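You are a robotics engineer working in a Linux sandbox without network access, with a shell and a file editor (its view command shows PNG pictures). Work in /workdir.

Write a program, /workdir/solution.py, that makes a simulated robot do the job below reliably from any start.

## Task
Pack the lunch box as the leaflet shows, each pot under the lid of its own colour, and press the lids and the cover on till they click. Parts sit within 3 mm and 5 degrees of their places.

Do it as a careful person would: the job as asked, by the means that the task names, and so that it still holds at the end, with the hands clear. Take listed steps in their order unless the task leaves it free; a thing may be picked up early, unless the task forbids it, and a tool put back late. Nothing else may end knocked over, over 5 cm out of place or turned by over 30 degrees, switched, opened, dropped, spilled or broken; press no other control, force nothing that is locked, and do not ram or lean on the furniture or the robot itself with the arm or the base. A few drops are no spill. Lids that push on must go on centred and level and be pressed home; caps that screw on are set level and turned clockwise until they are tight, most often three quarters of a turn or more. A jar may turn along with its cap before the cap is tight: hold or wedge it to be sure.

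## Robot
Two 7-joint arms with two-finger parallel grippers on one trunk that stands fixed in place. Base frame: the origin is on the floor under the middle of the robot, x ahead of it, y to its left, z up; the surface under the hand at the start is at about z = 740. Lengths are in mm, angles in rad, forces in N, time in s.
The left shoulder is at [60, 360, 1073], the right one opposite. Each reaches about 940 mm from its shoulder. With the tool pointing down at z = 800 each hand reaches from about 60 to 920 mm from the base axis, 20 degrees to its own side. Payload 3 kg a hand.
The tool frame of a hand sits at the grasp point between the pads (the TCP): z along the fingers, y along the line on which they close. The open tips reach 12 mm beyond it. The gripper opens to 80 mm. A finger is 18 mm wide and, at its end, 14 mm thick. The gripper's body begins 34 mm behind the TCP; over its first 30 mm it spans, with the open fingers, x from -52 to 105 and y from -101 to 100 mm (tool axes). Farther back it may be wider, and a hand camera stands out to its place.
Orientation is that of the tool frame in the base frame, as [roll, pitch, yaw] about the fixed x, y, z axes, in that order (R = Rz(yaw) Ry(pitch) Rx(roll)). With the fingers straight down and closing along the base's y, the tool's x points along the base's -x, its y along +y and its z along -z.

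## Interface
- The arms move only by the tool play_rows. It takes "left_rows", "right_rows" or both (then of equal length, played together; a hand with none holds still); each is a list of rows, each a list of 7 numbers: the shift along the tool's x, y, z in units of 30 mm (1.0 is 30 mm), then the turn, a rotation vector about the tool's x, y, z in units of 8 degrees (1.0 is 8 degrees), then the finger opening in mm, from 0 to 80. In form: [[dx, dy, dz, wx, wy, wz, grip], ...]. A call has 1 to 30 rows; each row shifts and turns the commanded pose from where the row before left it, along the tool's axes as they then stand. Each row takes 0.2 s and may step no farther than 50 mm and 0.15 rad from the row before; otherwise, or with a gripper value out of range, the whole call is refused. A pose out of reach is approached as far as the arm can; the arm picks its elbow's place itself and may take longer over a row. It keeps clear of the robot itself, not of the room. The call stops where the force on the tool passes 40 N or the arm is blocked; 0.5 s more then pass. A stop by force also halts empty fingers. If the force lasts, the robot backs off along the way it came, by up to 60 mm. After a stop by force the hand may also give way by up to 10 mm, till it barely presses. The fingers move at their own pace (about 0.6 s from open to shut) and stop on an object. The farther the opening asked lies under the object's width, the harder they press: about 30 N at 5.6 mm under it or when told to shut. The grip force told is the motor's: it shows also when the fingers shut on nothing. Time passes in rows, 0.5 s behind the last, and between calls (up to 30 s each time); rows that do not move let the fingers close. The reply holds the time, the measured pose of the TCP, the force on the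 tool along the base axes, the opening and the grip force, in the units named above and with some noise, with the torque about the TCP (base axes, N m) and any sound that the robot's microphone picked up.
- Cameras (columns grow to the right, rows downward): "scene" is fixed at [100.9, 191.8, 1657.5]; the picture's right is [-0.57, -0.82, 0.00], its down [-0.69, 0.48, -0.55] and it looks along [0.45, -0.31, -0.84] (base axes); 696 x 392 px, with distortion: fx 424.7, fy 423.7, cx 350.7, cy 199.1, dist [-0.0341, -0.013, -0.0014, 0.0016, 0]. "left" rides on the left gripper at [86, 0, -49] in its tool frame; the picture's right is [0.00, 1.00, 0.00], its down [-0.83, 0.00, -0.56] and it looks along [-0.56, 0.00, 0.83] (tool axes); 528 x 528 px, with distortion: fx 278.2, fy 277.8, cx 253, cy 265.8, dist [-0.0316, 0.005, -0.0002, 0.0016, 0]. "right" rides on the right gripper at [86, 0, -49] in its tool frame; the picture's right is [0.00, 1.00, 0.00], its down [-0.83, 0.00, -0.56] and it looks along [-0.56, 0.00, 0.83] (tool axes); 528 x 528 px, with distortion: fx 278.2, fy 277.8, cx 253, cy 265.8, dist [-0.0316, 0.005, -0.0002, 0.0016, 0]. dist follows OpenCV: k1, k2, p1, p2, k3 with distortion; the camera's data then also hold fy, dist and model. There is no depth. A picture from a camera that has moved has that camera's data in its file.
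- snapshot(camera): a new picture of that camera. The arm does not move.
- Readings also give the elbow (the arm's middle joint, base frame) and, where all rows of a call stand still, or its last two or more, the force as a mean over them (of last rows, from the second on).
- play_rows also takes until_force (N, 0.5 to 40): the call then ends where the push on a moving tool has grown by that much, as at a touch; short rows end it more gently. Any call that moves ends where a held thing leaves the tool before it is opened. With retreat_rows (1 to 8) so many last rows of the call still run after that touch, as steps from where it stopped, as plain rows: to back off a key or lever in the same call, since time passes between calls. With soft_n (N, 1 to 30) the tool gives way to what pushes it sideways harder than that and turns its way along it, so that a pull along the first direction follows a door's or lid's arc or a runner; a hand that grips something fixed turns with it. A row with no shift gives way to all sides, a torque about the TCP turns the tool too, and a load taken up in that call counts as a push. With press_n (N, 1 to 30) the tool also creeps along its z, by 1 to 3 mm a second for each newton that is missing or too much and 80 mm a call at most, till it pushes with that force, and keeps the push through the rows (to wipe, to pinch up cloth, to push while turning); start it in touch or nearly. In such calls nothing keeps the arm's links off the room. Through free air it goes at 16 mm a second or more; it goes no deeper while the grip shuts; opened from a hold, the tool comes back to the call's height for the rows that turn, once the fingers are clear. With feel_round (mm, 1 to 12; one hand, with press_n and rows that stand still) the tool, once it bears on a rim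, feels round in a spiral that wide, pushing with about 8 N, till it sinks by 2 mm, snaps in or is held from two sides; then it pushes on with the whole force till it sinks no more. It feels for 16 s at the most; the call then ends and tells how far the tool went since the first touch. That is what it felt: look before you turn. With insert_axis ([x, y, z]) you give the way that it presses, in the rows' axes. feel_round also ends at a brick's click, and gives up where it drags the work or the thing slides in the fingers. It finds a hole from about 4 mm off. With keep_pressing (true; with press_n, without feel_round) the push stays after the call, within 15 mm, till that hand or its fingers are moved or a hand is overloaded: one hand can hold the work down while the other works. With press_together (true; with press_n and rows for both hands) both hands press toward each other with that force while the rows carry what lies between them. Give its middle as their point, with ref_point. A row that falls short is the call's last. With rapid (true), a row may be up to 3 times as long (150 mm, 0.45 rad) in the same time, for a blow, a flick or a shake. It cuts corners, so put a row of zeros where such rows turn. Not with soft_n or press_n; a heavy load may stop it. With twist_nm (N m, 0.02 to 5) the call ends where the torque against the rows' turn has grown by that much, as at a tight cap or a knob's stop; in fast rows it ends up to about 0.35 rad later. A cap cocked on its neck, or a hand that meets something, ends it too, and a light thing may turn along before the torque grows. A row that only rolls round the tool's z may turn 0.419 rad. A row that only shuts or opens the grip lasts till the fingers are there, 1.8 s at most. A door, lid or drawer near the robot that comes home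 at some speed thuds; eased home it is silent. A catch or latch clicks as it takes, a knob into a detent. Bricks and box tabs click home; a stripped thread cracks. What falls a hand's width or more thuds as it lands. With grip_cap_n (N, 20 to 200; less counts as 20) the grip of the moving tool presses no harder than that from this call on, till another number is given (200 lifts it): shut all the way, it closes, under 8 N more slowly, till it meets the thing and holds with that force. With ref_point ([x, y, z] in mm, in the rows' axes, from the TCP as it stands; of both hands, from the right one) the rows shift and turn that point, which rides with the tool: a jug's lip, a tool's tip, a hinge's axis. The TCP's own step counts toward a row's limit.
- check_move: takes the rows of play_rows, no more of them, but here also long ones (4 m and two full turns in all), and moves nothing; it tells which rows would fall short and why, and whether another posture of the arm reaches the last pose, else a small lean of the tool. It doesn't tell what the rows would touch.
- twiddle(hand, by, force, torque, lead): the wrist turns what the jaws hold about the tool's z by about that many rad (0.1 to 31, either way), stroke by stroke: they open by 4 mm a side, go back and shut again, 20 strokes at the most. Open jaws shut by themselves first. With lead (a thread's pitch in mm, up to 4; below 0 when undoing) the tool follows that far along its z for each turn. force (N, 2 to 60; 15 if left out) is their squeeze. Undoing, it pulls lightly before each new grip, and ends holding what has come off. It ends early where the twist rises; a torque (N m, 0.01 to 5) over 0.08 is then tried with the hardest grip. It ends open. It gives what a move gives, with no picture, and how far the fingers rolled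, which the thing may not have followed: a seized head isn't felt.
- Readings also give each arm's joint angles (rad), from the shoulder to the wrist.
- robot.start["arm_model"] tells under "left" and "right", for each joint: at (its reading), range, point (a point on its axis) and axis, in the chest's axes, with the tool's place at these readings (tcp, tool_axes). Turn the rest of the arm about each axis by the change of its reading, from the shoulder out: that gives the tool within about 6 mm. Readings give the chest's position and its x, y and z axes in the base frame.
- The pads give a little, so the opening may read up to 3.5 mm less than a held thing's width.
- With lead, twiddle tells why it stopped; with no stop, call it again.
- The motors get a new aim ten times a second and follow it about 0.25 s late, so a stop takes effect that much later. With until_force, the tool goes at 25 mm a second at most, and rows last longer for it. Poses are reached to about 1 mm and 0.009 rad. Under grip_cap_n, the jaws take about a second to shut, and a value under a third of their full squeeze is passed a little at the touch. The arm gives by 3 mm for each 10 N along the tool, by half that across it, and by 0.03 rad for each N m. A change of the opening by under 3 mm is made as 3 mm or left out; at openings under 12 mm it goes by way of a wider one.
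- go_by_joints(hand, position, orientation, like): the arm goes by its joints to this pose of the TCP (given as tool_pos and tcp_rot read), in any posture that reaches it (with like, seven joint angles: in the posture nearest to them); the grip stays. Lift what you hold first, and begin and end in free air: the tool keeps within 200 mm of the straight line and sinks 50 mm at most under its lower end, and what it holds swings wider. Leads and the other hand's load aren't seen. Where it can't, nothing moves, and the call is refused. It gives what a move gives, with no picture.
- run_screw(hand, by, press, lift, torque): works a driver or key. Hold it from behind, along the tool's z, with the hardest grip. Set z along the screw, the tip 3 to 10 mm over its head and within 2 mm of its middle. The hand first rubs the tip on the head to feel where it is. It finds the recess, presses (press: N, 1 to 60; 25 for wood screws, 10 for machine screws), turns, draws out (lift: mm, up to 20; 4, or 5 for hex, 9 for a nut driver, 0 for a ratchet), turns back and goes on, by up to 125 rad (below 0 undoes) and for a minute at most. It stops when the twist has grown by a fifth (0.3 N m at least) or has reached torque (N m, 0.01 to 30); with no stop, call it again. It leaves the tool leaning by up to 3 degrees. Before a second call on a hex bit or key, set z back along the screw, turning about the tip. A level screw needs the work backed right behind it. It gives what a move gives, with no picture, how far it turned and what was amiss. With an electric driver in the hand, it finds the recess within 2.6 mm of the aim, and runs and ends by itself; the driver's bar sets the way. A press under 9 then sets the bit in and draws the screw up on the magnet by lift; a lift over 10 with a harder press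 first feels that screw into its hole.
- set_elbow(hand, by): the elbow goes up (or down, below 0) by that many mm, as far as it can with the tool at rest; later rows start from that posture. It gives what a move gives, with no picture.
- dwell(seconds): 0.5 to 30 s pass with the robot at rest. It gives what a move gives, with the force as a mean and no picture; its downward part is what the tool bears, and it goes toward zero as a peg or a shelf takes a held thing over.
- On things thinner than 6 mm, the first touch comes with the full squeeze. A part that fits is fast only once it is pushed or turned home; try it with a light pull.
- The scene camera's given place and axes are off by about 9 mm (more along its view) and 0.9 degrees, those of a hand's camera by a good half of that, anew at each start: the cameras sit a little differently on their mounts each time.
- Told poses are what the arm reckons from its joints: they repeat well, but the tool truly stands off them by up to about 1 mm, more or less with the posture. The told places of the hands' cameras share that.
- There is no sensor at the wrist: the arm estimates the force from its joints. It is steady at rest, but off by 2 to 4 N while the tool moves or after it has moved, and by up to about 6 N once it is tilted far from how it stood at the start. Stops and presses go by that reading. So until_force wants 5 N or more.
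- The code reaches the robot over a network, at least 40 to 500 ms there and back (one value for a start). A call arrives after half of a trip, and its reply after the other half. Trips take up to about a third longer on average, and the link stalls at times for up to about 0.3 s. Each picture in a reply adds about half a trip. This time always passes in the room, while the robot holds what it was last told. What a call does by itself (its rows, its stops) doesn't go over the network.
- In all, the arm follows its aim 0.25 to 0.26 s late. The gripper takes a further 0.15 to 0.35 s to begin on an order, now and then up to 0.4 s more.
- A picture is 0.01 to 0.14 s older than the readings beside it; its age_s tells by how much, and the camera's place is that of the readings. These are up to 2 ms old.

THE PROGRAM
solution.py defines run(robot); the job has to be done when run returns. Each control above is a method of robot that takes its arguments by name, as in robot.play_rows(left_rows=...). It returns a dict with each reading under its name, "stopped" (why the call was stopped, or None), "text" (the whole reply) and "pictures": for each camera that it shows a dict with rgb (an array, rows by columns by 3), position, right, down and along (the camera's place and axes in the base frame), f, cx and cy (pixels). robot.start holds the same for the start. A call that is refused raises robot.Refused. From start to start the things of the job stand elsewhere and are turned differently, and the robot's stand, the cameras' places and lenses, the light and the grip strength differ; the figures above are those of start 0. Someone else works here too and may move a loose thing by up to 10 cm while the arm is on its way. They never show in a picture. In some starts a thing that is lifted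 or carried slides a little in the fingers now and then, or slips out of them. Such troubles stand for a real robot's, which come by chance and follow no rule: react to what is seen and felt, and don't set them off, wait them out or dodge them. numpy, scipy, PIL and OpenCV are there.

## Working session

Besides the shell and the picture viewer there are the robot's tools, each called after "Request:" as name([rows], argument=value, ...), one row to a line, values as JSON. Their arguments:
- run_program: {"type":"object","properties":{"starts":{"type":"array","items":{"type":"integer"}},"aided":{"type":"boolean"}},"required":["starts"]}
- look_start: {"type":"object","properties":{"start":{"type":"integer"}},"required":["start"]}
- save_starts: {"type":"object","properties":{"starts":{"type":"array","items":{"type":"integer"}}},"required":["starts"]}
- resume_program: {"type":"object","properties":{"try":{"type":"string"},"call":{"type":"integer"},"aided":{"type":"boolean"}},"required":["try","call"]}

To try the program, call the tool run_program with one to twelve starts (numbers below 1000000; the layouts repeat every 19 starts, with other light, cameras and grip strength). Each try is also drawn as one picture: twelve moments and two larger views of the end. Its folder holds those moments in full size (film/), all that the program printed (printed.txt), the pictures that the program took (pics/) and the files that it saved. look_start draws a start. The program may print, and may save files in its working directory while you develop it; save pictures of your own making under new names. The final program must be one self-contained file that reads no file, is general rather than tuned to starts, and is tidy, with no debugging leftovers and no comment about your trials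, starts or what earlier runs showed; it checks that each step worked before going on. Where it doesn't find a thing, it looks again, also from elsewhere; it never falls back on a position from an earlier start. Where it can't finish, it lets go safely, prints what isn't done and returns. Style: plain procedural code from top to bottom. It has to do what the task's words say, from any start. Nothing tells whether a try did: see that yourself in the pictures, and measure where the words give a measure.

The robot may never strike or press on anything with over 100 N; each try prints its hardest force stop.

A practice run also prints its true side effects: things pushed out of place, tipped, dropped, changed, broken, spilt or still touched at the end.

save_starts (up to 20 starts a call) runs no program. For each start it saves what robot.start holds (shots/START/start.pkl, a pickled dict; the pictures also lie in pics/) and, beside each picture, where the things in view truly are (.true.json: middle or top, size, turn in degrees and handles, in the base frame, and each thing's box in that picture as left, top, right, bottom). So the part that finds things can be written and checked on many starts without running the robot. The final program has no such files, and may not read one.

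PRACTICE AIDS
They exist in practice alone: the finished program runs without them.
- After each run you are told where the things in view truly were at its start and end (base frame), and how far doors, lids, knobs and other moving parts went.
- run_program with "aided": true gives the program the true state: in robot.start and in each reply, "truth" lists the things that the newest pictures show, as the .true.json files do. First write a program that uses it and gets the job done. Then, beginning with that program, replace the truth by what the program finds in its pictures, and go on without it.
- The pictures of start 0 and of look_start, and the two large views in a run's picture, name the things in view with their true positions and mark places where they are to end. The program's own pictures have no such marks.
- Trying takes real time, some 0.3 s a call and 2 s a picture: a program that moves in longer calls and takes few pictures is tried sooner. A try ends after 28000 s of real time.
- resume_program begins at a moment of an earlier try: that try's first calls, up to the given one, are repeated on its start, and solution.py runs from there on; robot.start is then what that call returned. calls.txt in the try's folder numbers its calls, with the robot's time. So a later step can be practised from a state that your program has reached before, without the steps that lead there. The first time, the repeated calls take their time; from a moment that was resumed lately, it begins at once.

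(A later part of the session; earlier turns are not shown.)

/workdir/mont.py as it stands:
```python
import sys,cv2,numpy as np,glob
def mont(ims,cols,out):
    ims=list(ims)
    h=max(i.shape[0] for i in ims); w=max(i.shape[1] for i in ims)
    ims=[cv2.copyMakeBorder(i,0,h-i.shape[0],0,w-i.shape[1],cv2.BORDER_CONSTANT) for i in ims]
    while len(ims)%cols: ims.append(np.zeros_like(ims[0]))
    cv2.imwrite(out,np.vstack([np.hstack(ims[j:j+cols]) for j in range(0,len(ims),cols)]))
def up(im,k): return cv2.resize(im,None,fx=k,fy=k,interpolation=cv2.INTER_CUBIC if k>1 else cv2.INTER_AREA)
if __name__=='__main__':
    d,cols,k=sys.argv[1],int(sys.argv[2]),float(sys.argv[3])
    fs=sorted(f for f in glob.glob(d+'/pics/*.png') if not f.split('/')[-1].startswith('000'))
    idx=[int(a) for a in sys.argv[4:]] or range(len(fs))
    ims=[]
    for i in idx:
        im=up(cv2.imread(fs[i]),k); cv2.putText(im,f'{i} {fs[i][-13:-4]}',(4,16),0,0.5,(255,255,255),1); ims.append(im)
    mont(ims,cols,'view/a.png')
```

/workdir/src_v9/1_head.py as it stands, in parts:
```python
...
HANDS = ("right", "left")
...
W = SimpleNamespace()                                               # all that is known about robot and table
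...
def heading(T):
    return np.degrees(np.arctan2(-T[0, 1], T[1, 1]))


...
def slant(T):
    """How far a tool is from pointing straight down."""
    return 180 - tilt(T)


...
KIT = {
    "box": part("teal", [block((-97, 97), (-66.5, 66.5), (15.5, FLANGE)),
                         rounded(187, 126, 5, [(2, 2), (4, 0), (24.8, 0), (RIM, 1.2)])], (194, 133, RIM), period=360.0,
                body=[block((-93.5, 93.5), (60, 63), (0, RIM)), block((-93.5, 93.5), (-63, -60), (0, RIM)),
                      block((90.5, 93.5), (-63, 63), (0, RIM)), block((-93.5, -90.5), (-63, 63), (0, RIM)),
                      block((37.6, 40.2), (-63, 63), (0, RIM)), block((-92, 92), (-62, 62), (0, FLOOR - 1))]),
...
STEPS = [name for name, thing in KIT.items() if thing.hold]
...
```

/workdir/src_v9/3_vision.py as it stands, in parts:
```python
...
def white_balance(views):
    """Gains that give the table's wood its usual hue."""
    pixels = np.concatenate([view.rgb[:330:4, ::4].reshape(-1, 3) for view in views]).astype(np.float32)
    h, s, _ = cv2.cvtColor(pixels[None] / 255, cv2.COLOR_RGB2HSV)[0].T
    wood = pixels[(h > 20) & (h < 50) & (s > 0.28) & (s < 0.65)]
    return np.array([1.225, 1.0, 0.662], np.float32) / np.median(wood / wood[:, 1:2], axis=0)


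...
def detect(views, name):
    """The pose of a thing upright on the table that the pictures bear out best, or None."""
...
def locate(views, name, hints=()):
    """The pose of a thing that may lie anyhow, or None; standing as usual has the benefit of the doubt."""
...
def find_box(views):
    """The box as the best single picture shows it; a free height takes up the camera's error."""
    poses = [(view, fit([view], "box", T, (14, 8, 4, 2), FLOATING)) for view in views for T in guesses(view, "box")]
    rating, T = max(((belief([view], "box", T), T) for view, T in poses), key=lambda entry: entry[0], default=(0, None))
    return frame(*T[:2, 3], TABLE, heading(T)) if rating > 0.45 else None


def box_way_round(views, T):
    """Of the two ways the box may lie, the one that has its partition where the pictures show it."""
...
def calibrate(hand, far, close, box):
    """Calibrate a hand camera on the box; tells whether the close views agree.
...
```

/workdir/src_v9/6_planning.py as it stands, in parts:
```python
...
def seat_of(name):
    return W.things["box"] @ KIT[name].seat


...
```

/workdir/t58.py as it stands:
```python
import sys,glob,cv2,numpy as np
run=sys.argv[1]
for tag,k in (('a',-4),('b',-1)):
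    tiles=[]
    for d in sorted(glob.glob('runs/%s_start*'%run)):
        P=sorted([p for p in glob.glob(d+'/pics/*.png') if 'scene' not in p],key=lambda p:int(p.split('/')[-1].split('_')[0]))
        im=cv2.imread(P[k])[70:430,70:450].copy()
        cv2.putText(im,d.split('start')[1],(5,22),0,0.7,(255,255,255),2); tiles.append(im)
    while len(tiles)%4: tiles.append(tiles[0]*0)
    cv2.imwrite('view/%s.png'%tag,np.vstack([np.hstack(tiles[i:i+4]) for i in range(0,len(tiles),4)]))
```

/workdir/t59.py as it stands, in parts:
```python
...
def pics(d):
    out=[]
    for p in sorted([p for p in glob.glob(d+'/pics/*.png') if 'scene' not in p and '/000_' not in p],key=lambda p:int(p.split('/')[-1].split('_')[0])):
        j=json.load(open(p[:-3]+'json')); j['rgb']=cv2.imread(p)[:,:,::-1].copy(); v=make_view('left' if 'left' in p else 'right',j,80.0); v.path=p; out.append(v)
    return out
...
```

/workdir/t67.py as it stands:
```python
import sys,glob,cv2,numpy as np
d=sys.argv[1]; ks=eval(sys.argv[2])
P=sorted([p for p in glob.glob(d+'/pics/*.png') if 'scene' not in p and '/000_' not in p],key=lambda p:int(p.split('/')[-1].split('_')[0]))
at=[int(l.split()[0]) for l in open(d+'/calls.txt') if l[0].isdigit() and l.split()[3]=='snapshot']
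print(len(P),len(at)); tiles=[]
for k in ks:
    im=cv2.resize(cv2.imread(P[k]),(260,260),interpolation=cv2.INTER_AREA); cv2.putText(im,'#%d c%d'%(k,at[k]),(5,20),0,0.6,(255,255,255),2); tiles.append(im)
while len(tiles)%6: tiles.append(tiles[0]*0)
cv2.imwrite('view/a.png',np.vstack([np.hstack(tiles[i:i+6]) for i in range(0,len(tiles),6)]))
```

View /workdir/view/a.png

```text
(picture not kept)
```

```bash
cd /workdir && cat src/3_vision.py
```

```text
# ---------------------------------------------------------------- pictures

NOMINAL_MOUNT = frame(86.0, 0.0, -48.7, 90, 0, -34.2)                # the hand camera in the tool frame


def snapshot(hand):
    view = make_view(hand, W.robot.snapshot(camera=hand)["pictures"][hand], opening(hand))
    W.reading_offset[hand] += 0.5 * (measured(hand)[:3, 3] - view.tool[:3, 3])
    return view


def make_view(hand, picture, width):
    told = np.eye(4)
    u, _, v = np.linalg.svd(np.column_stack([picture["right"], picture["down"], picture["along"]]))
    told[:3, :3], told[:3, 3] = u @ v, picture["position"]
    lens = np.array([[picture["f"], 0, picture["cx"]], [0, picture.get("fy", picture["f"]), picture["cy"]], [0, 0, 1]])
    return SimpleNamespace(hand=hand, told=told, lens=lens, dist=np.array(picture.get("dist", [0.0] * 5), float),
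                           rgb=picture["rgb"], tool=told @ inverse(NOMINAL_MOUNT), opening=width)


def camera(view, mount=None):
    return view.told @ (W.mount[view.hand] if mount is None else mount)


def project(view, points, mount=None):
    """Pixels of points; those that are not ahead of the camera land far outside the picture."""
    q = apply(inverse(camera(view, mount)), points)
    ahead = np.maximum(q[..., 2], 0.6 * np.hypot(q[..., 0], q[..., 1]) + 1e-6)
    x, y = q[..., 0] / ahead, q[..., 1] / ahead
    k1, k2, p1, p2, k3 = view.dist
    r = x * x + y * y
    g = 1 + r * (k1 + r * (k2 + r * k3))
    return np.stack([view.lens[0, 0] * (x * g + 2 * p1 * x * y + p2 * (r + 2 * x * x)) + view.lens[0, 2],
                     view.lens[1, 1] * (y * g + p1 * (r + 2 * y * y) + 2 * p2 * x * y) + view.lens[1, 2]], -1)


def on_plane(view, pixels, z):
    flat = cv2.undistortPoints(np.array(pixels, float).reshape(-1, 1, 2), view.lens, view.dist)[:, 0]
    eye = camera(view)
    rays = np.column_stack([flat, np.ones(len(flat))]) @ eye[:3, :3].T
    return eye[:3, 3] + rays * ((z - eye[2, 3]) / np.minimum(rays[:, 2], -0.05))[:, None]


def square(size):
    return np.ones((size, size), np.uint8)


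def band(x, low, high, soft):
    return np.clip(np.minimum(x - low, high - x) / soft + 0.5, 0, 1)


HUES = {"teal": (155, 31, 20, 0.1), "ice": (194, 18, 12, 0.12), "blue": (232, 26, 8, 0.22),   # hue, its spread and
        "green": (102, 32, 16, 0.4), "red": (0, 17, 8, 0.4), "yellow": (46, 13, 4, 0.63),     # blur, least saturation
        "orange": (20, 10, 4, 0.66)}


def likeness(view, rgb, colour):
    """How well pixels match a colour, from 0 to 1: one answer for each way in which that colour may show."""
    balanced = rgb.astype(np.float32) * W.balance[view.hand] / 255
    h, s, v = np.moveaxis(cv2.cvtColor(balanced, cv2.COLOR_RGB2HSV), -1, 0)
    pale = band(s, -1, 0.32, 0.1)
    if colour in ("white", "table"):
        wood = band(h, 24, 46, 2) * band(s, 0.36, 0.66, 0.02)
        mat = band(h, 60, 94, 6) * band(s, 0.17, 0.36, 0.04)
        white, bluish = pale * (1 - mat) * band(v, 0.4, 9, 0.1), band(h, 150, 260, 20) * band(s, 0.1, 9, 0.06)
        return [white, white * (1 - bluish)] if colour == "white" else [np.maximum(wood, mat) * (v > 0.15)]
    usual, spread, soft, faint = HUES[colour]
    hue = band(wrap(h - usual), -spread, spread, soft)
    if colour == "yellow":                                           # in glare it pales, but towards lemon
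        s = s + 0.012 * (h - 44)
    pure = hue * band(s, faint, 9, 0.1)
    if colour in ("yellow", "orange"):
        return [match * band(v, 0.14, 9, 0.06) for match in (pure, hue * band(s, faint - 0.12, 9, 0.1))]
    if colour == "green":                                            # in glare it is as pale as the mat
        return [pure, hue * band(s, 0.22, 9, 0.1)]
    return [pure, np.maximum(hue, pale)] if colour in ("ice", "blue") else [pure]   # the wood's glow turns blue grey


def white_balance(views):
    """Gains that give the table's wood its usual hue."""
    pixels = np.concatenate([view.rgb[:330:4, ::4].reshape(-1, 3) for view in views]).astype(np.float32)
    h, s, _ = cv2.cvtColor(pixels[None] / 255, cv2.COLOR_RGB2HSV)[0].T
    wood = pixels[(h > 20) & (h < 50) & (s > 0.28) & (s < 0.65)]
    return np.array([1.225, 1.0, 0.662], np.float32) / np.median(wood / wood[:, 1:2], axis=0)


def sample(image, pixels):
    pixels = pixels.astype(np.float32)
    return cv2.remap(image, pixels[..., 0], pixels[..., 1], cv2.INTER_LINEAR)


def in_picture(view, pixels):
    rows, columns = view.rgb.shape[:2]
    return (pixels > 5).all(-1) & (pixels[..., 0] < columns - 6) & (pixels[..., 1] < rows - 50)


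# ---------------------------------------------------------------- fitting the outlines of things

def fingers(width, margin=1.5):
    """The fingers as solids in the tool frame."""
    solids = []
    for side in (1, -1):
        sections = ((TIP + margin, 0, 14), (-6, 0, 14), (-36, 0, 28))
        for pair in (sections[:2], sections[1:]):
            solids.append(solid([(x * (10 + margin), side * (width / 2 + y), z) for z, inner, outer in pair
                                 for x in (-1, 1) for y in (inner - margin, outer + margin)]))
    return solids


def crosses(eye, points, T, shape, far):
    """Whether the sight line to each point meets a convex solid before the share `far` of its length."""
    back = inverse(T)
    eye = apply(back, eye)
    start = shape.faces[:, :3] @ eye + shape.faces[:, 3]
    slope = (apply(back, points) - eye) @ shape.faces[:, :3].T
    t = -start / np.where(abs(slope) < 1e-9, 1e-9, slope)
    enter = np.where(slope < 0, t, 0).max(1)
    return enter < np.minimum(np.where(slope >= 0, t, np.inf).min(1), far)


def hidden(view, points, ignore=()):
    """Whether points lie behind the fingers or behind other things."""
    eye = camera(view)[:3, 3]
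    screens = [(view.tool, shape) for shape in fingers(view.opening)]
    for name, T in W.things.items():
        if name not in ignore:
            screens += [(T, shape) for shape in KIT[name].body]
    if W.held and W.held.hand == view.hand and W.held.name not in ignore:
        screens += [(view.tool @ W.held.pose, shape) for shape in KIT[W.held.name].body]
    return np.any([crosses(eye, points, T, shape, 0.99) for T, shape in screens], axis=0)


def visible_outline(view, name, T, spacing=3.0):
    """Points on the visible outline of a thing, in its own frame, and the way the outline runs there."""
    eye = camera(view)
    shapes = KIT[name].outline
    alike = [(W.things[other], shape) for other in W.packed for shape in KIT[other].outline
             if other != name and KIT[other].colour == KIT[name].colour]
    points, runs = [np.zeros((0, 3))], [np.zeros((0, 3))]
    for shape in shapes:
        q = apply(inverse(eye) @ T, shape.points)
        if q[:, 2].min() < 10:
            continue
        flat = view.lens[0, 0] * q[:, :2] / q[:, 2:]
        a = cv2.convexHull(flat.astype(np.float32), returnPoints=False)[:, 0]
        b = np.roll(a, -1)
        ends = np.concatenate([[0], np.cumsum(np.linalg.norm(flat[b] - flat[a], axis=1))])
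        along = np.arange(spacing / 2, min(ends[-1], 6000), spacing)
        k = np.searchsorted(ends, along) - 1
        t = (along - ends[k]) / (ends[k + 1] - ends[k])
        t = t * q[a[k], 2] / (t * q[a[k], 2] + (1 - t) * q[b[k], 2])
        side = shape.points[b[k]] - shape.points[a[k]]
        p = shape.points[a[k]] + side * t[:, None]
        keep = in_picture(view, project(view, apply(T, p)))
        if name in W.packed and name.endswith("pot"):                # its foot is lost in the dark of the box
            keep &= p[:, 2] > 30
        if KIT[name].rest and tilt(T) < 5:                           # and so is a divider's, there or in the rack
            keep &= apply(T, p)[:, 2] > TABLE + 16
        for pose, other in [(T, other) for other in shapes if other is not shape] + alike:
            keep &= ~crosses(eye[:3, 3], apply(T, p), pose, other, np.inf)
        points.append(p[keep])
        runs.append((side / np.linalg.norm(side, axis=1)[:, None])[keep])
    points, runs = np.concatenate(points), np.concatenate(runs)
    keep = ~hidden(view, apply(T, points), ignore=(name, name.replace("lid", "pot")))
    return points[keep], runs[keep]


def find_edges(view, name, T, reach):
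    """Search across the expected outline for the place where the thing's colour ends."""
    points, runs = visible_outline(view, name, T)
    edges = SimpleNamespace(view=view, expected=len(points), points=points, pixels=np.zeros((0, 2)),
                            normals=np.zeros((0, 2)))
    if not len(points):
        return edges
    pixels = project(view, apply(T, points))
    tangents = project(view, apply(T, points + 0.01 * runs)) - pixels
    tangents /= np.linalg.norm(tangents, axis=1)[:, None] + 1e-12
    normals = np.column_stack([tangents[:, 1], -tangents[:, 0]])
    offsets = np.arange(-reach - 4, reach + 4.1, 0.5)
    image = view.rgb.astype(np.float32)
    profile = np.mean([sample(image, (pixels + k * tangents)[:, None] + normals[:, None] * offsets[:, None])
                       for k in (-1, 0, 1)], axis=0)
    drop = np.max([np.maximum(match[:, :-10], match[:, 3:-7]) - np.minimum(match[:, 10:], match[:, 7:-3])
                   for match in likeness(view, profile, KIT[name].colour)], axis=0)
    drop = np.pad(drop, ((0, 0), (5, 5)))
    slope = np.pad(np.linalg.norm(profile[:, 2:] - profile[:, :-2], axis=2), ((0, 0), (1, 1)))
    peak = (slope >= np.roll(slope, 1, 1)) & (slope > np.roll(slope, -1, 1)) & (abs(offsets) <= reach)
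    merit = peak * (drop > 0.4) * (slope > 5) * drop * np.sqrt(slope) * np.exp(-0.5 * (offsets / reach) ** 2)
    found = merit.max(1) > 0
    best = merit.argmax(1)[found]
    before, top, after = (slope[found][np.arange(len(best)), best + k] for k in (-1, 0, 1))
    offset = offsets[best] + 0.25 * (before - after) / np.minimum(before - 2 * top + after, -1e-6)
    edges.points, edges.normals = points[found], normals[found]
    edges.pixels = pixels[found] + normals[found] * offset[:, None]
    return edges


def misfit(edges, T, mount=None):
    return ((project(edges.view, apply(T, edges.points), mount) - edges.pixels) * edges.normals).sum(1)


def support(views, name, T, tolerance=1.5):
    """The share of the expected outline that the pictures show, and the number of points expected."""
    shown = expected = 0
    for view in views:
        limit = tolerance * max(1.0, 140 / np.linalg.norm(middle(name, T) - camera(view)[:3, 3]))
        edges = find_edges(view, name, T, limit + 1)
        shown, expected = shown + (abs(misfit(edges, T)) < limit).sum(), expected + edges.expected
    return shown / max(expected, 1), expected


def belief(views, name, T):
    """How well the pictures bear out a pose; a few points count for less than many, and an occupied place for none."""
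    points = apply(T, filling(name))
    if any(within(other, pose, points).mean() > 0.4 for other, pose in W.things.items()
           if other != name and other not in W.packed):
        return 0.0
    share, expected = support(views, name, T, 2.0)
    return share * expected / (expected + 60)


SLIDING, FLOATING = ("x", "y", "yaw"), ("x", "y", "z", "yaw", "pitch", "roll")


def fit(views, name, T, reaches=(12, 6, 3, 2), free=SLIDING, about=None):
    """Move a pose, in the ways that are free, till the thing's outline lies on the edges in the pictures."""
    free = [way for way in free if way != "yaw" or KIT[name].period or tilt(T) > 5]
    for reach in reaches:
        found = [find_edges(view, name, T, reach) for view in views]
        pivot = frame(*middle(name, T)) if about is None else about
        if sum(len(edges.points) for edges in found) < 12:
            break

        def moved(x):
            return pivot @ frame(**dict(zip(free, x))) @ inverse(pivot) @ T

        def errors(x):
            pose = moved(x)
            return np.concatenate([misfit(edges, pose) + x[-1] for edges in found] + [0.1 * x[:-1], 4 * x[-1:]])

        T = moved(least_squares(errors, np.zeros(len(free) + 1), loss="cauchy", f_scale=reach / 4, xtol=1e-3,
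                                ftol=1e-4).x)
    return T


# ---------------------------------------------------------------- finding things

def paint(image, spots, value):
    cv2.fillConvexPoly(image, cv2.convexHull(np.round(spots).astype(np.int32)), float(value))


def patches(view, name):
    """The borders of the patches of a thing's colour, with and without other things that are alike or pale."""
    known, borders = np.zeros(view.rgb.shape[:2], np.uint8), {}
    for other, T in W.things.items():
        if other != name and (KIT[other].colour == KIT[name].colour or other in ("cover", "ice pack")):
            paint(known, project(view, apply(T, KIT[other].corners)), 1)
    for match in likeness(view, view.rgb, KIT[name].colour):
        for mask in (match > 0.5, (match > 0.5) & (cv2.dilate(known, square(5)) == 0)):
            mask = cv2.morphologyEx(mask.astype(np.uint8), cv2.MORPH_CLOSE, square(5))
            for border in cv2.findContours(mask, cv2.RETR_LIST, cv2.CHAIN_APPROX_SIMPLE)[0]:
                if cv2.arcLength(border, True) > 50:
                    borders[tuple(np.array(cv2.boundingRect(border)) // 3)] = border[:, 0].astype(float)
    return list(borders.values())


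def footprint(view, border, level):
    """The middle, length, width and turn of a patch that lies at some height."""
    (x, y), (a, b), yaw = cv2.minAreaRect(on_plane(view, border, level)[:, :2].astype(np.float32))
    return (x, y, a, b, yaw) if a > b else (x, y, b, a, yaw + 90)


def extent(name):
    return np.ptp(np.concatenate([shape.points for shape in KIT[name].outline]), axis=0)


def guesses(view, name):
    """Rough upright poses from the patches that have about the thing's size."""
    (length, width, height), z = extent(name), TABLE + KIT[name].rest
    for border in patches(view, name):
        x, y, a, b, yaw = footprint(view, border, middle(name, frame(z=z))[2])
        if 0.7 * length < a < 1.15 * length + 1.5 * height and 0.6 * width < b < 1.15 * width + 1.5 * height:
            for flip in ((0, 180) if name == "spoon" else (0,)):
                yield frame(x, y, z, yaw + flip)


def detect(views, name):
    """The pose of a thing upright on the table that the pictures bear out best, or None."""
    found, period = [], KIT[name].period or 1
    for view in views:
        for T in guesses(view, name):
            if not any(gap(T, old) < 5 and abs(wrap(heading(T) - heading(old), period)) < 5 for old in found):
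                T = fit([view], name, T, (12, 6, 3))
                if support([view], name, T)[0] > 0.45:
                    found.append(fit(views, name, T, (5, 3)))
    best = max(found, key=lambda T: belief(views, name, T), default=None)
    return best if found and belief(views, name, best) > 0.36 else None


# ---------------------------------------------------------------- finding things that have fallen

COMPASS = np.array([(np.cos(a), np.sin(a)) for a in np.radians(range(0, 360, 30))]).T


def sightings(views, name):
    """Sets of patches, one to a picture, whose sight lines meet, each with the point where they do."""
    size, found = np.linalg.norm(extent(name)), {}
    borders = [[border for border in patches(view, name)
                if 0.4 * size < footprint(view, border, TABLE + 25)[2] < 1.5 * size] for view in views]
    showing = [(view, seen, np.array([(border.min(0) + border.max(0)) / 2 for border in seen]))
               for view, seen in zip(views, borders) if seen]
    for view, _, pixels in showing:
        for pixel in pixels:
            line = np.concatenate([on_plane(view, pixel, TABLE + z) for z in range(0, 100, 4)])
            misses = [np.linalg.norm(project(other, line)[:, None] - others, axis=2) for other, _, others in showing]
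            k = np.argmin(sum(np.minimum(miss.min(1), 25) for miss in misses))
            picks = tuple((i, miss[k].argmin()) for i, miss in enumerate(misses) if miss[k].min() < 25)
            if len(picks) > 1:
                found[picks] = line[k], [(showing[i][0], showing[i][1][j]) for i, j in picks]
    return sorted(found.values(), key=lambda sighting: -len(sighting[1]))[:10]


def fallen_guesses(views, name):
    """Rough poses, any way up, in which the thing would fill its patches."""
    points, centred = np.concatenate([shape.points for shape in KIT[name].outline]), frame(*-middle(name, np.eye(4)))
    for point, patch_set in sightings(views, name):
        def errors(x, turn):
            placed = apply(frame(*(point + x[:3]), *x[3:]) @ turn, points)
            return np.concatenate([(project(view, placed) @ COMPASS).max(0) - (border @ COMPASS).max(0)
                                   for view, border in patch_set] + [0.02 * x])

        found = []
        for roll in {"cover": (0,), "spoon": (0, 90, 180, -90)}.get(name, (0, 45, 90, -45)):
            turn = min((frame(yaw=yaw, roll=roll) @ centred for yaw in range(0, 360, 15)),
                       key=lambda turn: abs(errors(np.zeros(6), turn)).sum())
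            x = least_squares(errors, np.zeros(6), args=(turn,), loss="soft_l1", max_nfev=25).x
            found.append((abs(errors(x, turn)).mean(), frame(*(point + x[:3]), *x[3:]) @ turn))
        least, kept = min(error for error, _ in found), []
        for error, T in found:
            if error < 2 * least + 1 and all(np.linalg.norm((T - old)[:3, 2]) > 0.2 for old in kept):
                kept.append(T)
        yield from kept


def settled(views, name, T):
    """A pose that is nearly square is made so, and then laid on the table if it nearly lies on it."""
    if leaning(T):
        return T
    T = squared(name, T)
    return fit(views, name, on_table(name, T), (4, 2)) if lowest(name, T) < TABLE + 2.5 else T


def locate(views, name, hints=()):
    """The pose of a thing that may lie anyhow, or None; standing as usual has the benefit of the doubt."""
    fitted = [fit(views, name, T, (10, 5, 3, 2), FLOATING) for T in (*hints, *fallen_guesses(views, name))]
    rated = [(belief(views, name, T), T) for T in fitted if TABLE - 12 < lowest(name, T) < TABLE + 80]
    rating, best = max(rated, key=lambda entry: entry[0], default=(0.0, None))
    upright = detect(views, name)
    if upright is not None and belief(views, name, upright) > rating - 0.08:
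        return upright
    return settled(views, name, best) if rating > 0.36 else None


def mark_contrasts(views, name, T):
    """How much the colour brightens along each of a thing's marks that a picture would show."""
    contrasts = []
    for view in views:
        image = cv2.GaussianBlur(view.rgb.astype(np.float32), (3, 3), 0)
        for line, facing in KIT[name].marks:
            points = apply(T, line)
            sight, pixels = camera(view)[:3, 3] - points[0], project(view, points)
            if (T[:3, :3] @ facing @ sight > 0.22 * np.linalg.norm(sight) and in_picture(view, pixels).all()
                    and not hidden(view, points, ignore=(name,)).any()):
                shades = sample(image, pixels[None])[0]
                gain = (shades - np.minimum.accumulate(shades)).max(0)
                contrasts.append(np.linalg.norm(gain) / (np.linalg.norm(shades.max(0)) + 15))
    return np.array(contrasts)


def right_way_up(views, name, T):
    """Of the two poses with the same outline, the one whose marks the pictures show."""
    poses = sorted((T, T @ frame(z=2 * middle(name, np.eye(4))[2], roll=180)), key=tilt)
    return max(poses, key=lambda pose: (np.minimum(mark_contrasts(views, name, pose), 0.25) - 0.11).sum())


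# ---------------------------------------------------------------- calibrating the hand cameras

def find_box(views):
    """The box as the best single picture shows it; a free height takes up the camera's error."""
    poses = [(view, fit([view], "box", T, (14, 8, 4, 2), FLOATING)) for view in views for T in guesses(view, "box")]
    rating, T = max(((belief([view], "box", T), T) for view, T in poses), key=lambda entry: entry[0], default=(0, None))
    return frame(*T[:2, 3], TABLE, heading(T)) if rating > 0.45 else None


def box_way_round(views, T):
    """Of the two ways the box may lie, the one that has its partition where the pictures show it."""
    def contrast(pose):
        total = 0.0
        for view in views:
            lines = np.array([[(PARTITION + dx, y, RIM) for y in range(-50, 51, 5)] for dx in (-3.5, 0, 3.5)])
            pixels = project(view, apply(pose, lines))
            if in_picture(view, pixels).all():
                before, top, after = np.median(sample(view.rgb, pixels)[..., 1], axis=1)
                total += abs(top - before) + abs(top - after)
        return total
    return max((T, T @ frame(yaw=180)), key=contrast)


def fit_mount(hand, found, T, scale, turning):
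    """Fit the camera's seat on the hand, its shift alone or its turn too, together with the box's pose."""
    def changed(x):
        return W.mount[hand] @ frame(*x[:3], *(turning * x[3:6])), T @ frame(x[6], x[7], turning * x[8], x[9])

    def errors(x):
        mount, pose = changed(x)
        return np.concatenate([misfit(edges, pose, mount) + x[10] for edges in found]
                              + [0.1 * x[:3], x[3:6], 4 * x[8:9], 4 * x[10:]])

    x = least_squares(errors, np.zeros(11), loss="soft_l1", f_scale=scale, xtol=1e-4, ftol=1e-5).x
    W.mount[hand], pose = changed(x)
    return pose


def calibrate(hand, far, close, box):
    """Calibrate a hand camera on the box; tells whether the close views agree.

    The last word on the camera's place goes to the views with the fingers straight down, as they are at work.
    """
    W.mount[hand] = np.eye(4)
    loose = [find_edges(view, "box", fit([view], "box", box, (26, 14, 6), FLOATING), 4) for view in close]
    box = fit_mount(hand, loose, box, 2.0, turning=True)
    for reach in (8, 4, 2, 2):
        box = fit_mount(hand, [find_edges(view, "box", box, reach) for view in far + close], box, reach / 6, True)
    box = at_height(box, TABLE)
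    for reach in (3, 2):
        found = [find_edges(view, "box", box, reach) for view in close if slant(view.tool) < 5]
        box = fit_mount(hand, found, box, reach / 6, turning=False)
    W.things["box"] = box
    return all(support([view], "box", box, 2.5)[0] > 0.6 for view in close)
```

```bash
cd /workdir && cat t59.py; python3 t58.py 039; cp view/a.png view/c.png; python3 t67.py runs/039_start194 "range(40,58)"
```

```text
from off import *
import json
def pics(d):
    out=[]
    for p in sorted([p for p in glob.glob(d+'/pics/*.png') if 'scene' not in p and '/000_' not in p],key=lambda p:int(p.split('/')[-1].split('_')[0])):
        j=json.load(open(p[:-3]+'json')); j['rgb']=cv2.imread(p)[:,:,::-1].copy(); v=make_view('left' if 'left' in p else 'right',j,80.0); v.path=p; out.append(v)
    return out
if __name__=='__main__':
  for d in sorted(glob.glob('runs/%s_start*'%sys.argv[1])):
    V=pics(d); W.things={}; W.packed=[]; W.held=None; W.mount={h:np.eye(4) for h in HANDS}
    far=V[:9]; close={'right':V[9:15],'left':V[15:21]}
    W.balance={h:white_balance([v for v in far if v.hand==h]) for h in HANDS}
    box=find_box(far); W.things['box']=box
    assert all(calibrate(h,[v for v in far if v.hand==h],close[h],box) for h in HANDS)
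    W.things['box']=box_way_round(V[9:21],W.things['box'])
    W.packed=STEPS[:-1]
    for n in W.packed: W.things[n]=seat_of(n)
    v=V[-4]; ok=spot(v,'box'); out=[]
    for n in STEPS[6:-1]:
        T=fit([v],n,W.things[n],(8,4,2,2)); e=inverse(seat_of(n))@T
        out.append('%s %.1f%s (%.2f)'%(n.split()[0],np.linalg.norm(e[:2,3]),'/%.1f°'%wrap(heading(e)) if KIT[n].period else '',support([v],n,T,2.5)[0]))
    print(d[-3:],ok,' '.join(out),flush=True)
83 83
```

View /workdir/view/c.png

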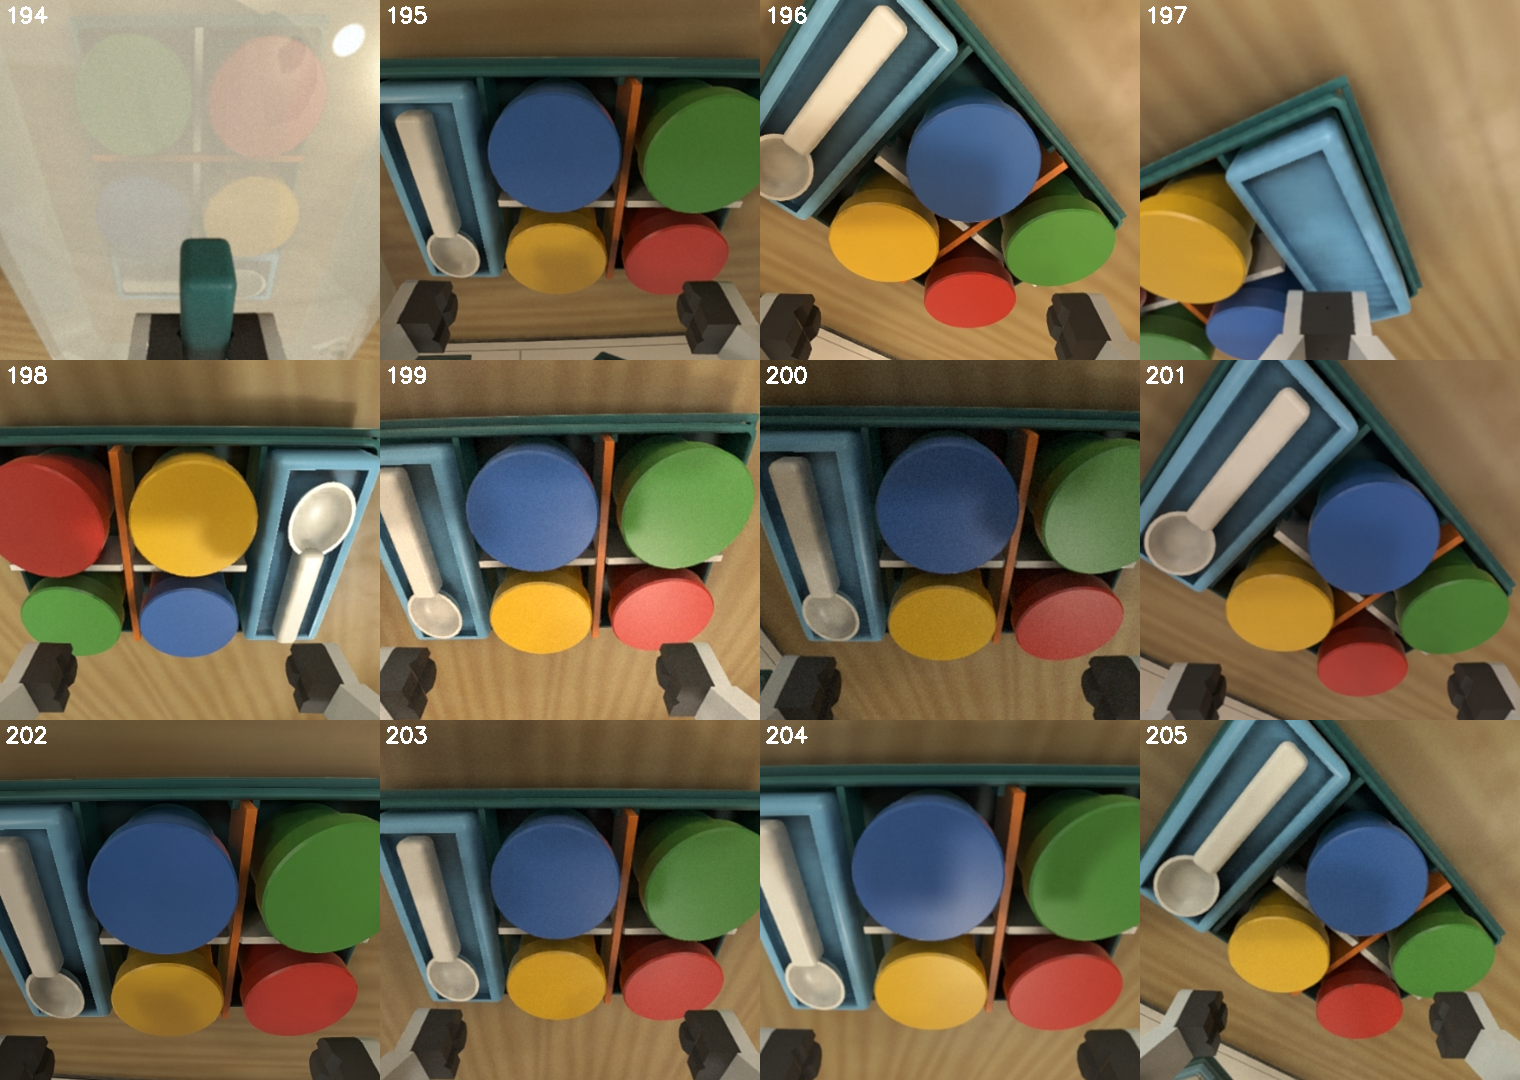

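View /workdir/view/b.png

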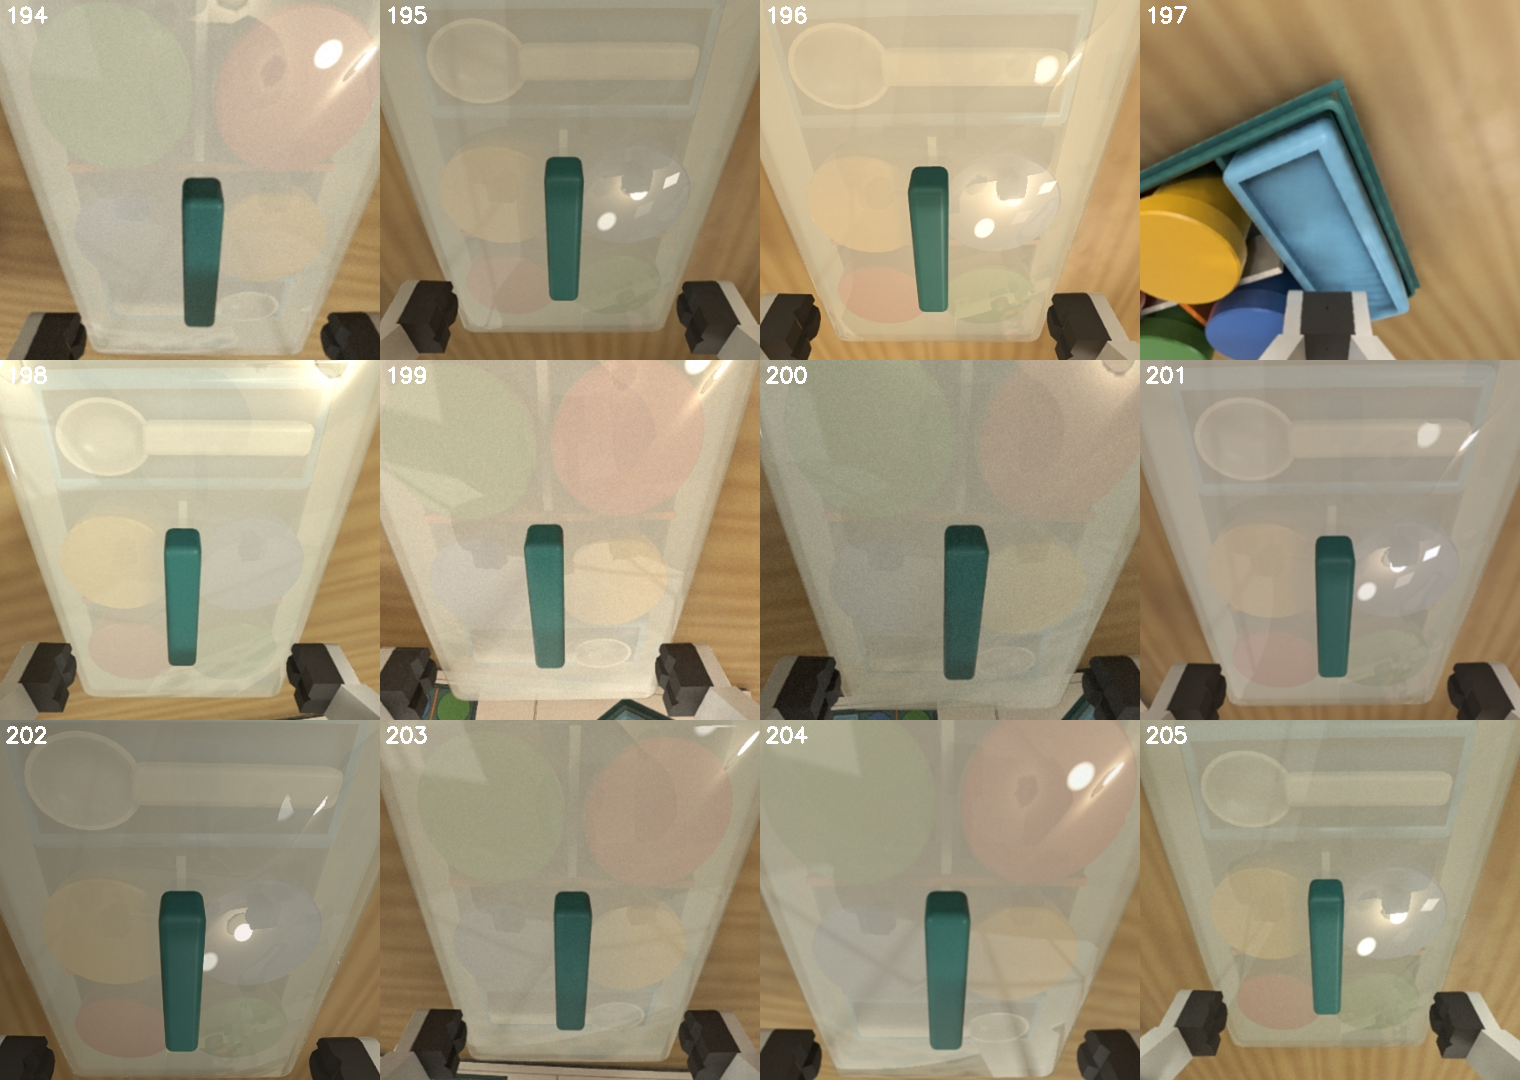

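View /workdir/view/a.png

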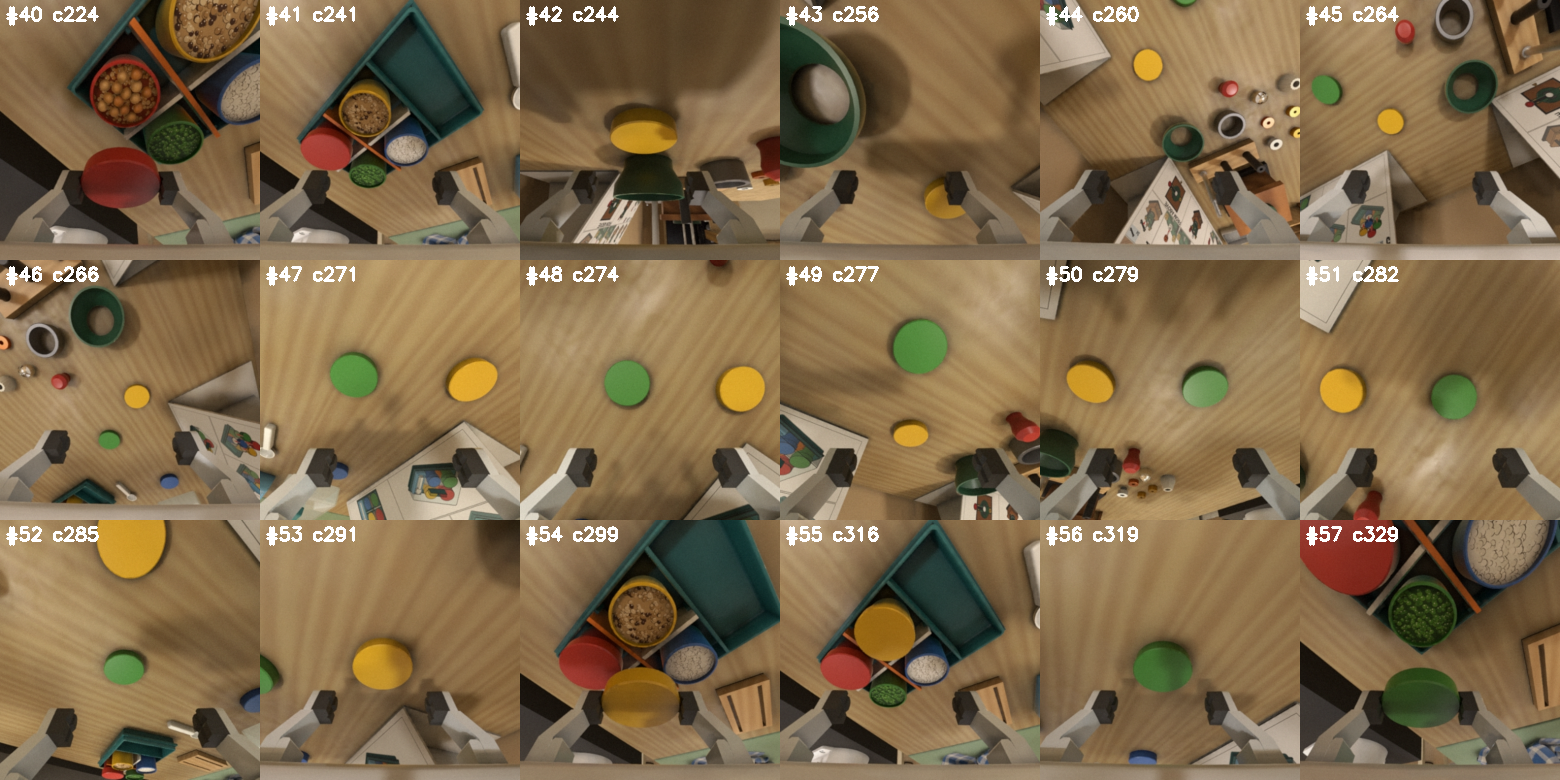

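```bash
cd /workdir && cat off.py | head -30; cat > t68.py <<'EOF'
from t59 import *
d='runs/039_start194'
V=pics(d); W.things={}; W.packed=[]; W.held=None; W.mount={h:np.eye(4) for h in HANDS}
far=V[:9]; close={'right':V[9:15],'left':V[15:21]}
W.balance={h:white_balance([v for v in far if v.hand==h]) for h in HANDS}
box=find_box(far); W.things['box']=box
assert all(calibrate(h,[v for v in far if v.hand==h],close[h],box) for h in HANDS)
W.things['box']=box_way_round(V[9:21],W.things['box'])
for name in sorted(STEPS, key=lambda name: KIT[name].colour == "white"):
    T=detect(far,name)
    print(name,None if T is None else T[:3,3].round(1))
    if T is not None: W.things[name]=T
for k in range(41,56): print(k,V[k].hand,V[k].tool[:3,3].round(1),round(heading(V[k].tool)),round(slant(V[k].tool)))
W.packed=STEPS[:7]
for n in W.packed: W.things[n]=seat_of(n)
old=W.things.pop('yellow lid')
T=locate(V[44:47],'yellow lid',[old]); print(T.round(2))
T=locate(V[47:53],'yellow lid',[T]); print(T.round(2))
EOF
python3 t68.py; sed -n 244,262p runs/039_start194/calls.txt
```

```text
import sys,pickle,glob,time
src=''.join(open(f).read() for f in sorted(glob.glob('src/[0-9]_*.py')))
exec(compile(src,'main','exec'))
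from mont import mont,up
np.set_printoptions(precision=2,suppress=True,linewidth=220)
TN={'box':'lunch box','cover':'lunch box cover','spoon':'picnic spoon'}
def load(d):
    L=pickle.load(open(d+'/log.pkl','rb')); V=[]; TR={}
    for e in L:
        v=make_view(e['hand'],e['picture'],e['width']); v.read=e['tool']; v.tag=e['tag']; v.e=e; V.append(v)
        for t in e['truth'] or []: TR.setdefault(t['name'],t)
    W.things={}; W.packed=[]; W.held=None; W.mount={h:np.eye(4) for h in HANDS}; W.balance={h:white_balance([v for v in V if v.hand==h and v.tag=='survey']) for h in HANDS}
    return V,TR
def terr(name,T,TR):
    t=TR[TN.get(name,name)]; yaw=t['yaw']+(90 if name in('ice pack','spoon') else 0)
    return np.r_[T[:2,3]-t['centre'][:2],wrap(heading(T)-yaw,KIT[name].period) if KIT[name].period else 0]
def show(v,items,k=1,reach=3,crop=False):
    im=up(v.rgb[:,:,::-1].copy(),k) if k!=1 else v.rgb[:,:,::-1].copy(); al=[]
    for name,T in items:
        p=project(v,apply(T,visible_outline(v,name,T,2)[0])); al.append(p); e=find_edges(v,name,T,reach)
        for q in (p+.5)*k: im[int(q[1]),int(q[0])]=(255,0,255)
        if k>1:
            for q in (e.pixels+.5)*k: cv2.circle(im,(int(q[0]),int(q[1])),1,(0,255,255),-1)
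    if crop:
        al=np.concatenate(al); a=np.clip(al.min(0)-15,0,527)*k; b=np.clip(al.max(0)+15,0,527)*k; im=im[int(a[1]):int(b[1]),int(a[0]):int(b[0])]
    return im
def entries(d):
    L=pickle.load(open(d+'/log.pkl','rb'))
    for e in L: e['view']=make_view(e['hand'],e['picture'],e['width'])
    return L
orange divider [ 515.6 -298.9  744. ]
red pot [524.2 180.5 740. ]
yellow pot [757.4  37.6 740. ]
green pot [658.1  -6.7 740. ]
blue pot [487.1  68.8 740. ]
red lid [613.  192.4 740. ]
yellow lid [777.8 252.5 740. ]
green lid [651.2  95.2 740. ]
blue lid [ 729.1 -133.2  740. ]
ice pack [ 601.3 -314.6  740. ]
cover [ 716.9 -322.   740. ]
white divider [ 473.3 -298.7  744. ]
spoon [ 590.3 -113.1  740. ]
41 left [434.5 -86.9 845.2] -121 0
42 left [778.6 252.3 790.6] 86 24
43 left [777.6 252.4 792.2] -139 12
44 left [785.3 268.2 970.6] 62 12
45 left [785.6 243.5 955.7] -29 12
46 left [766.3 234.1 956. ] -119 12
47 right [690.9 111.5 850. ] -53 0
48 right [703.2  71.9 840. ] -53 28
49 right [689.7 111.4 850.1] 37 0
50 right [690.1 111.5 850.2] 127 0
51 right [655.7 135.  841.1] 127 28
52 right [690.2 111.2 850.1] -143 0
53 left [768.7 172.  792.1] -61 0
54 left [407.9 -98.2 826.2] -121 0
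55 left [434.2 -87.2 844.3] -121 0
[[ -0.69  -0.72   0.   768.46]
 [  0.72  -0.69   0.   173.09]
 [  0.     0.     1.   740.  ]
 [  0.     0.     0.     1.  ]]
[[  0.97  -0.23   0.   768.13]
 [  0.23   0.97   0.   171.4 ]
 [  0.     0.     1.   740.  ]
 [  0.     0.     0.     1.  ]]
244 473.2 s snapshot
245 474.8 s play_rows
246 476.3 s play_rows
247 477.7 s play_rows
248 479.2 s play_rows
249 481.3 s play_rows
250 483.7 s play_rows
251 485.8 s play_rows
252 488.3 s play_rows
253 495.1 s play_rows
254 496.6 s play_rows
255 498.9 s play_rows
256 499.1 s snapshot
257 501.6 s play_rows
258 507.7 s play_rows
259 508.9 s play_rows
260 509.1 s snapshot
261 510.4 s play_rows
262 513.7 s play_rows
```

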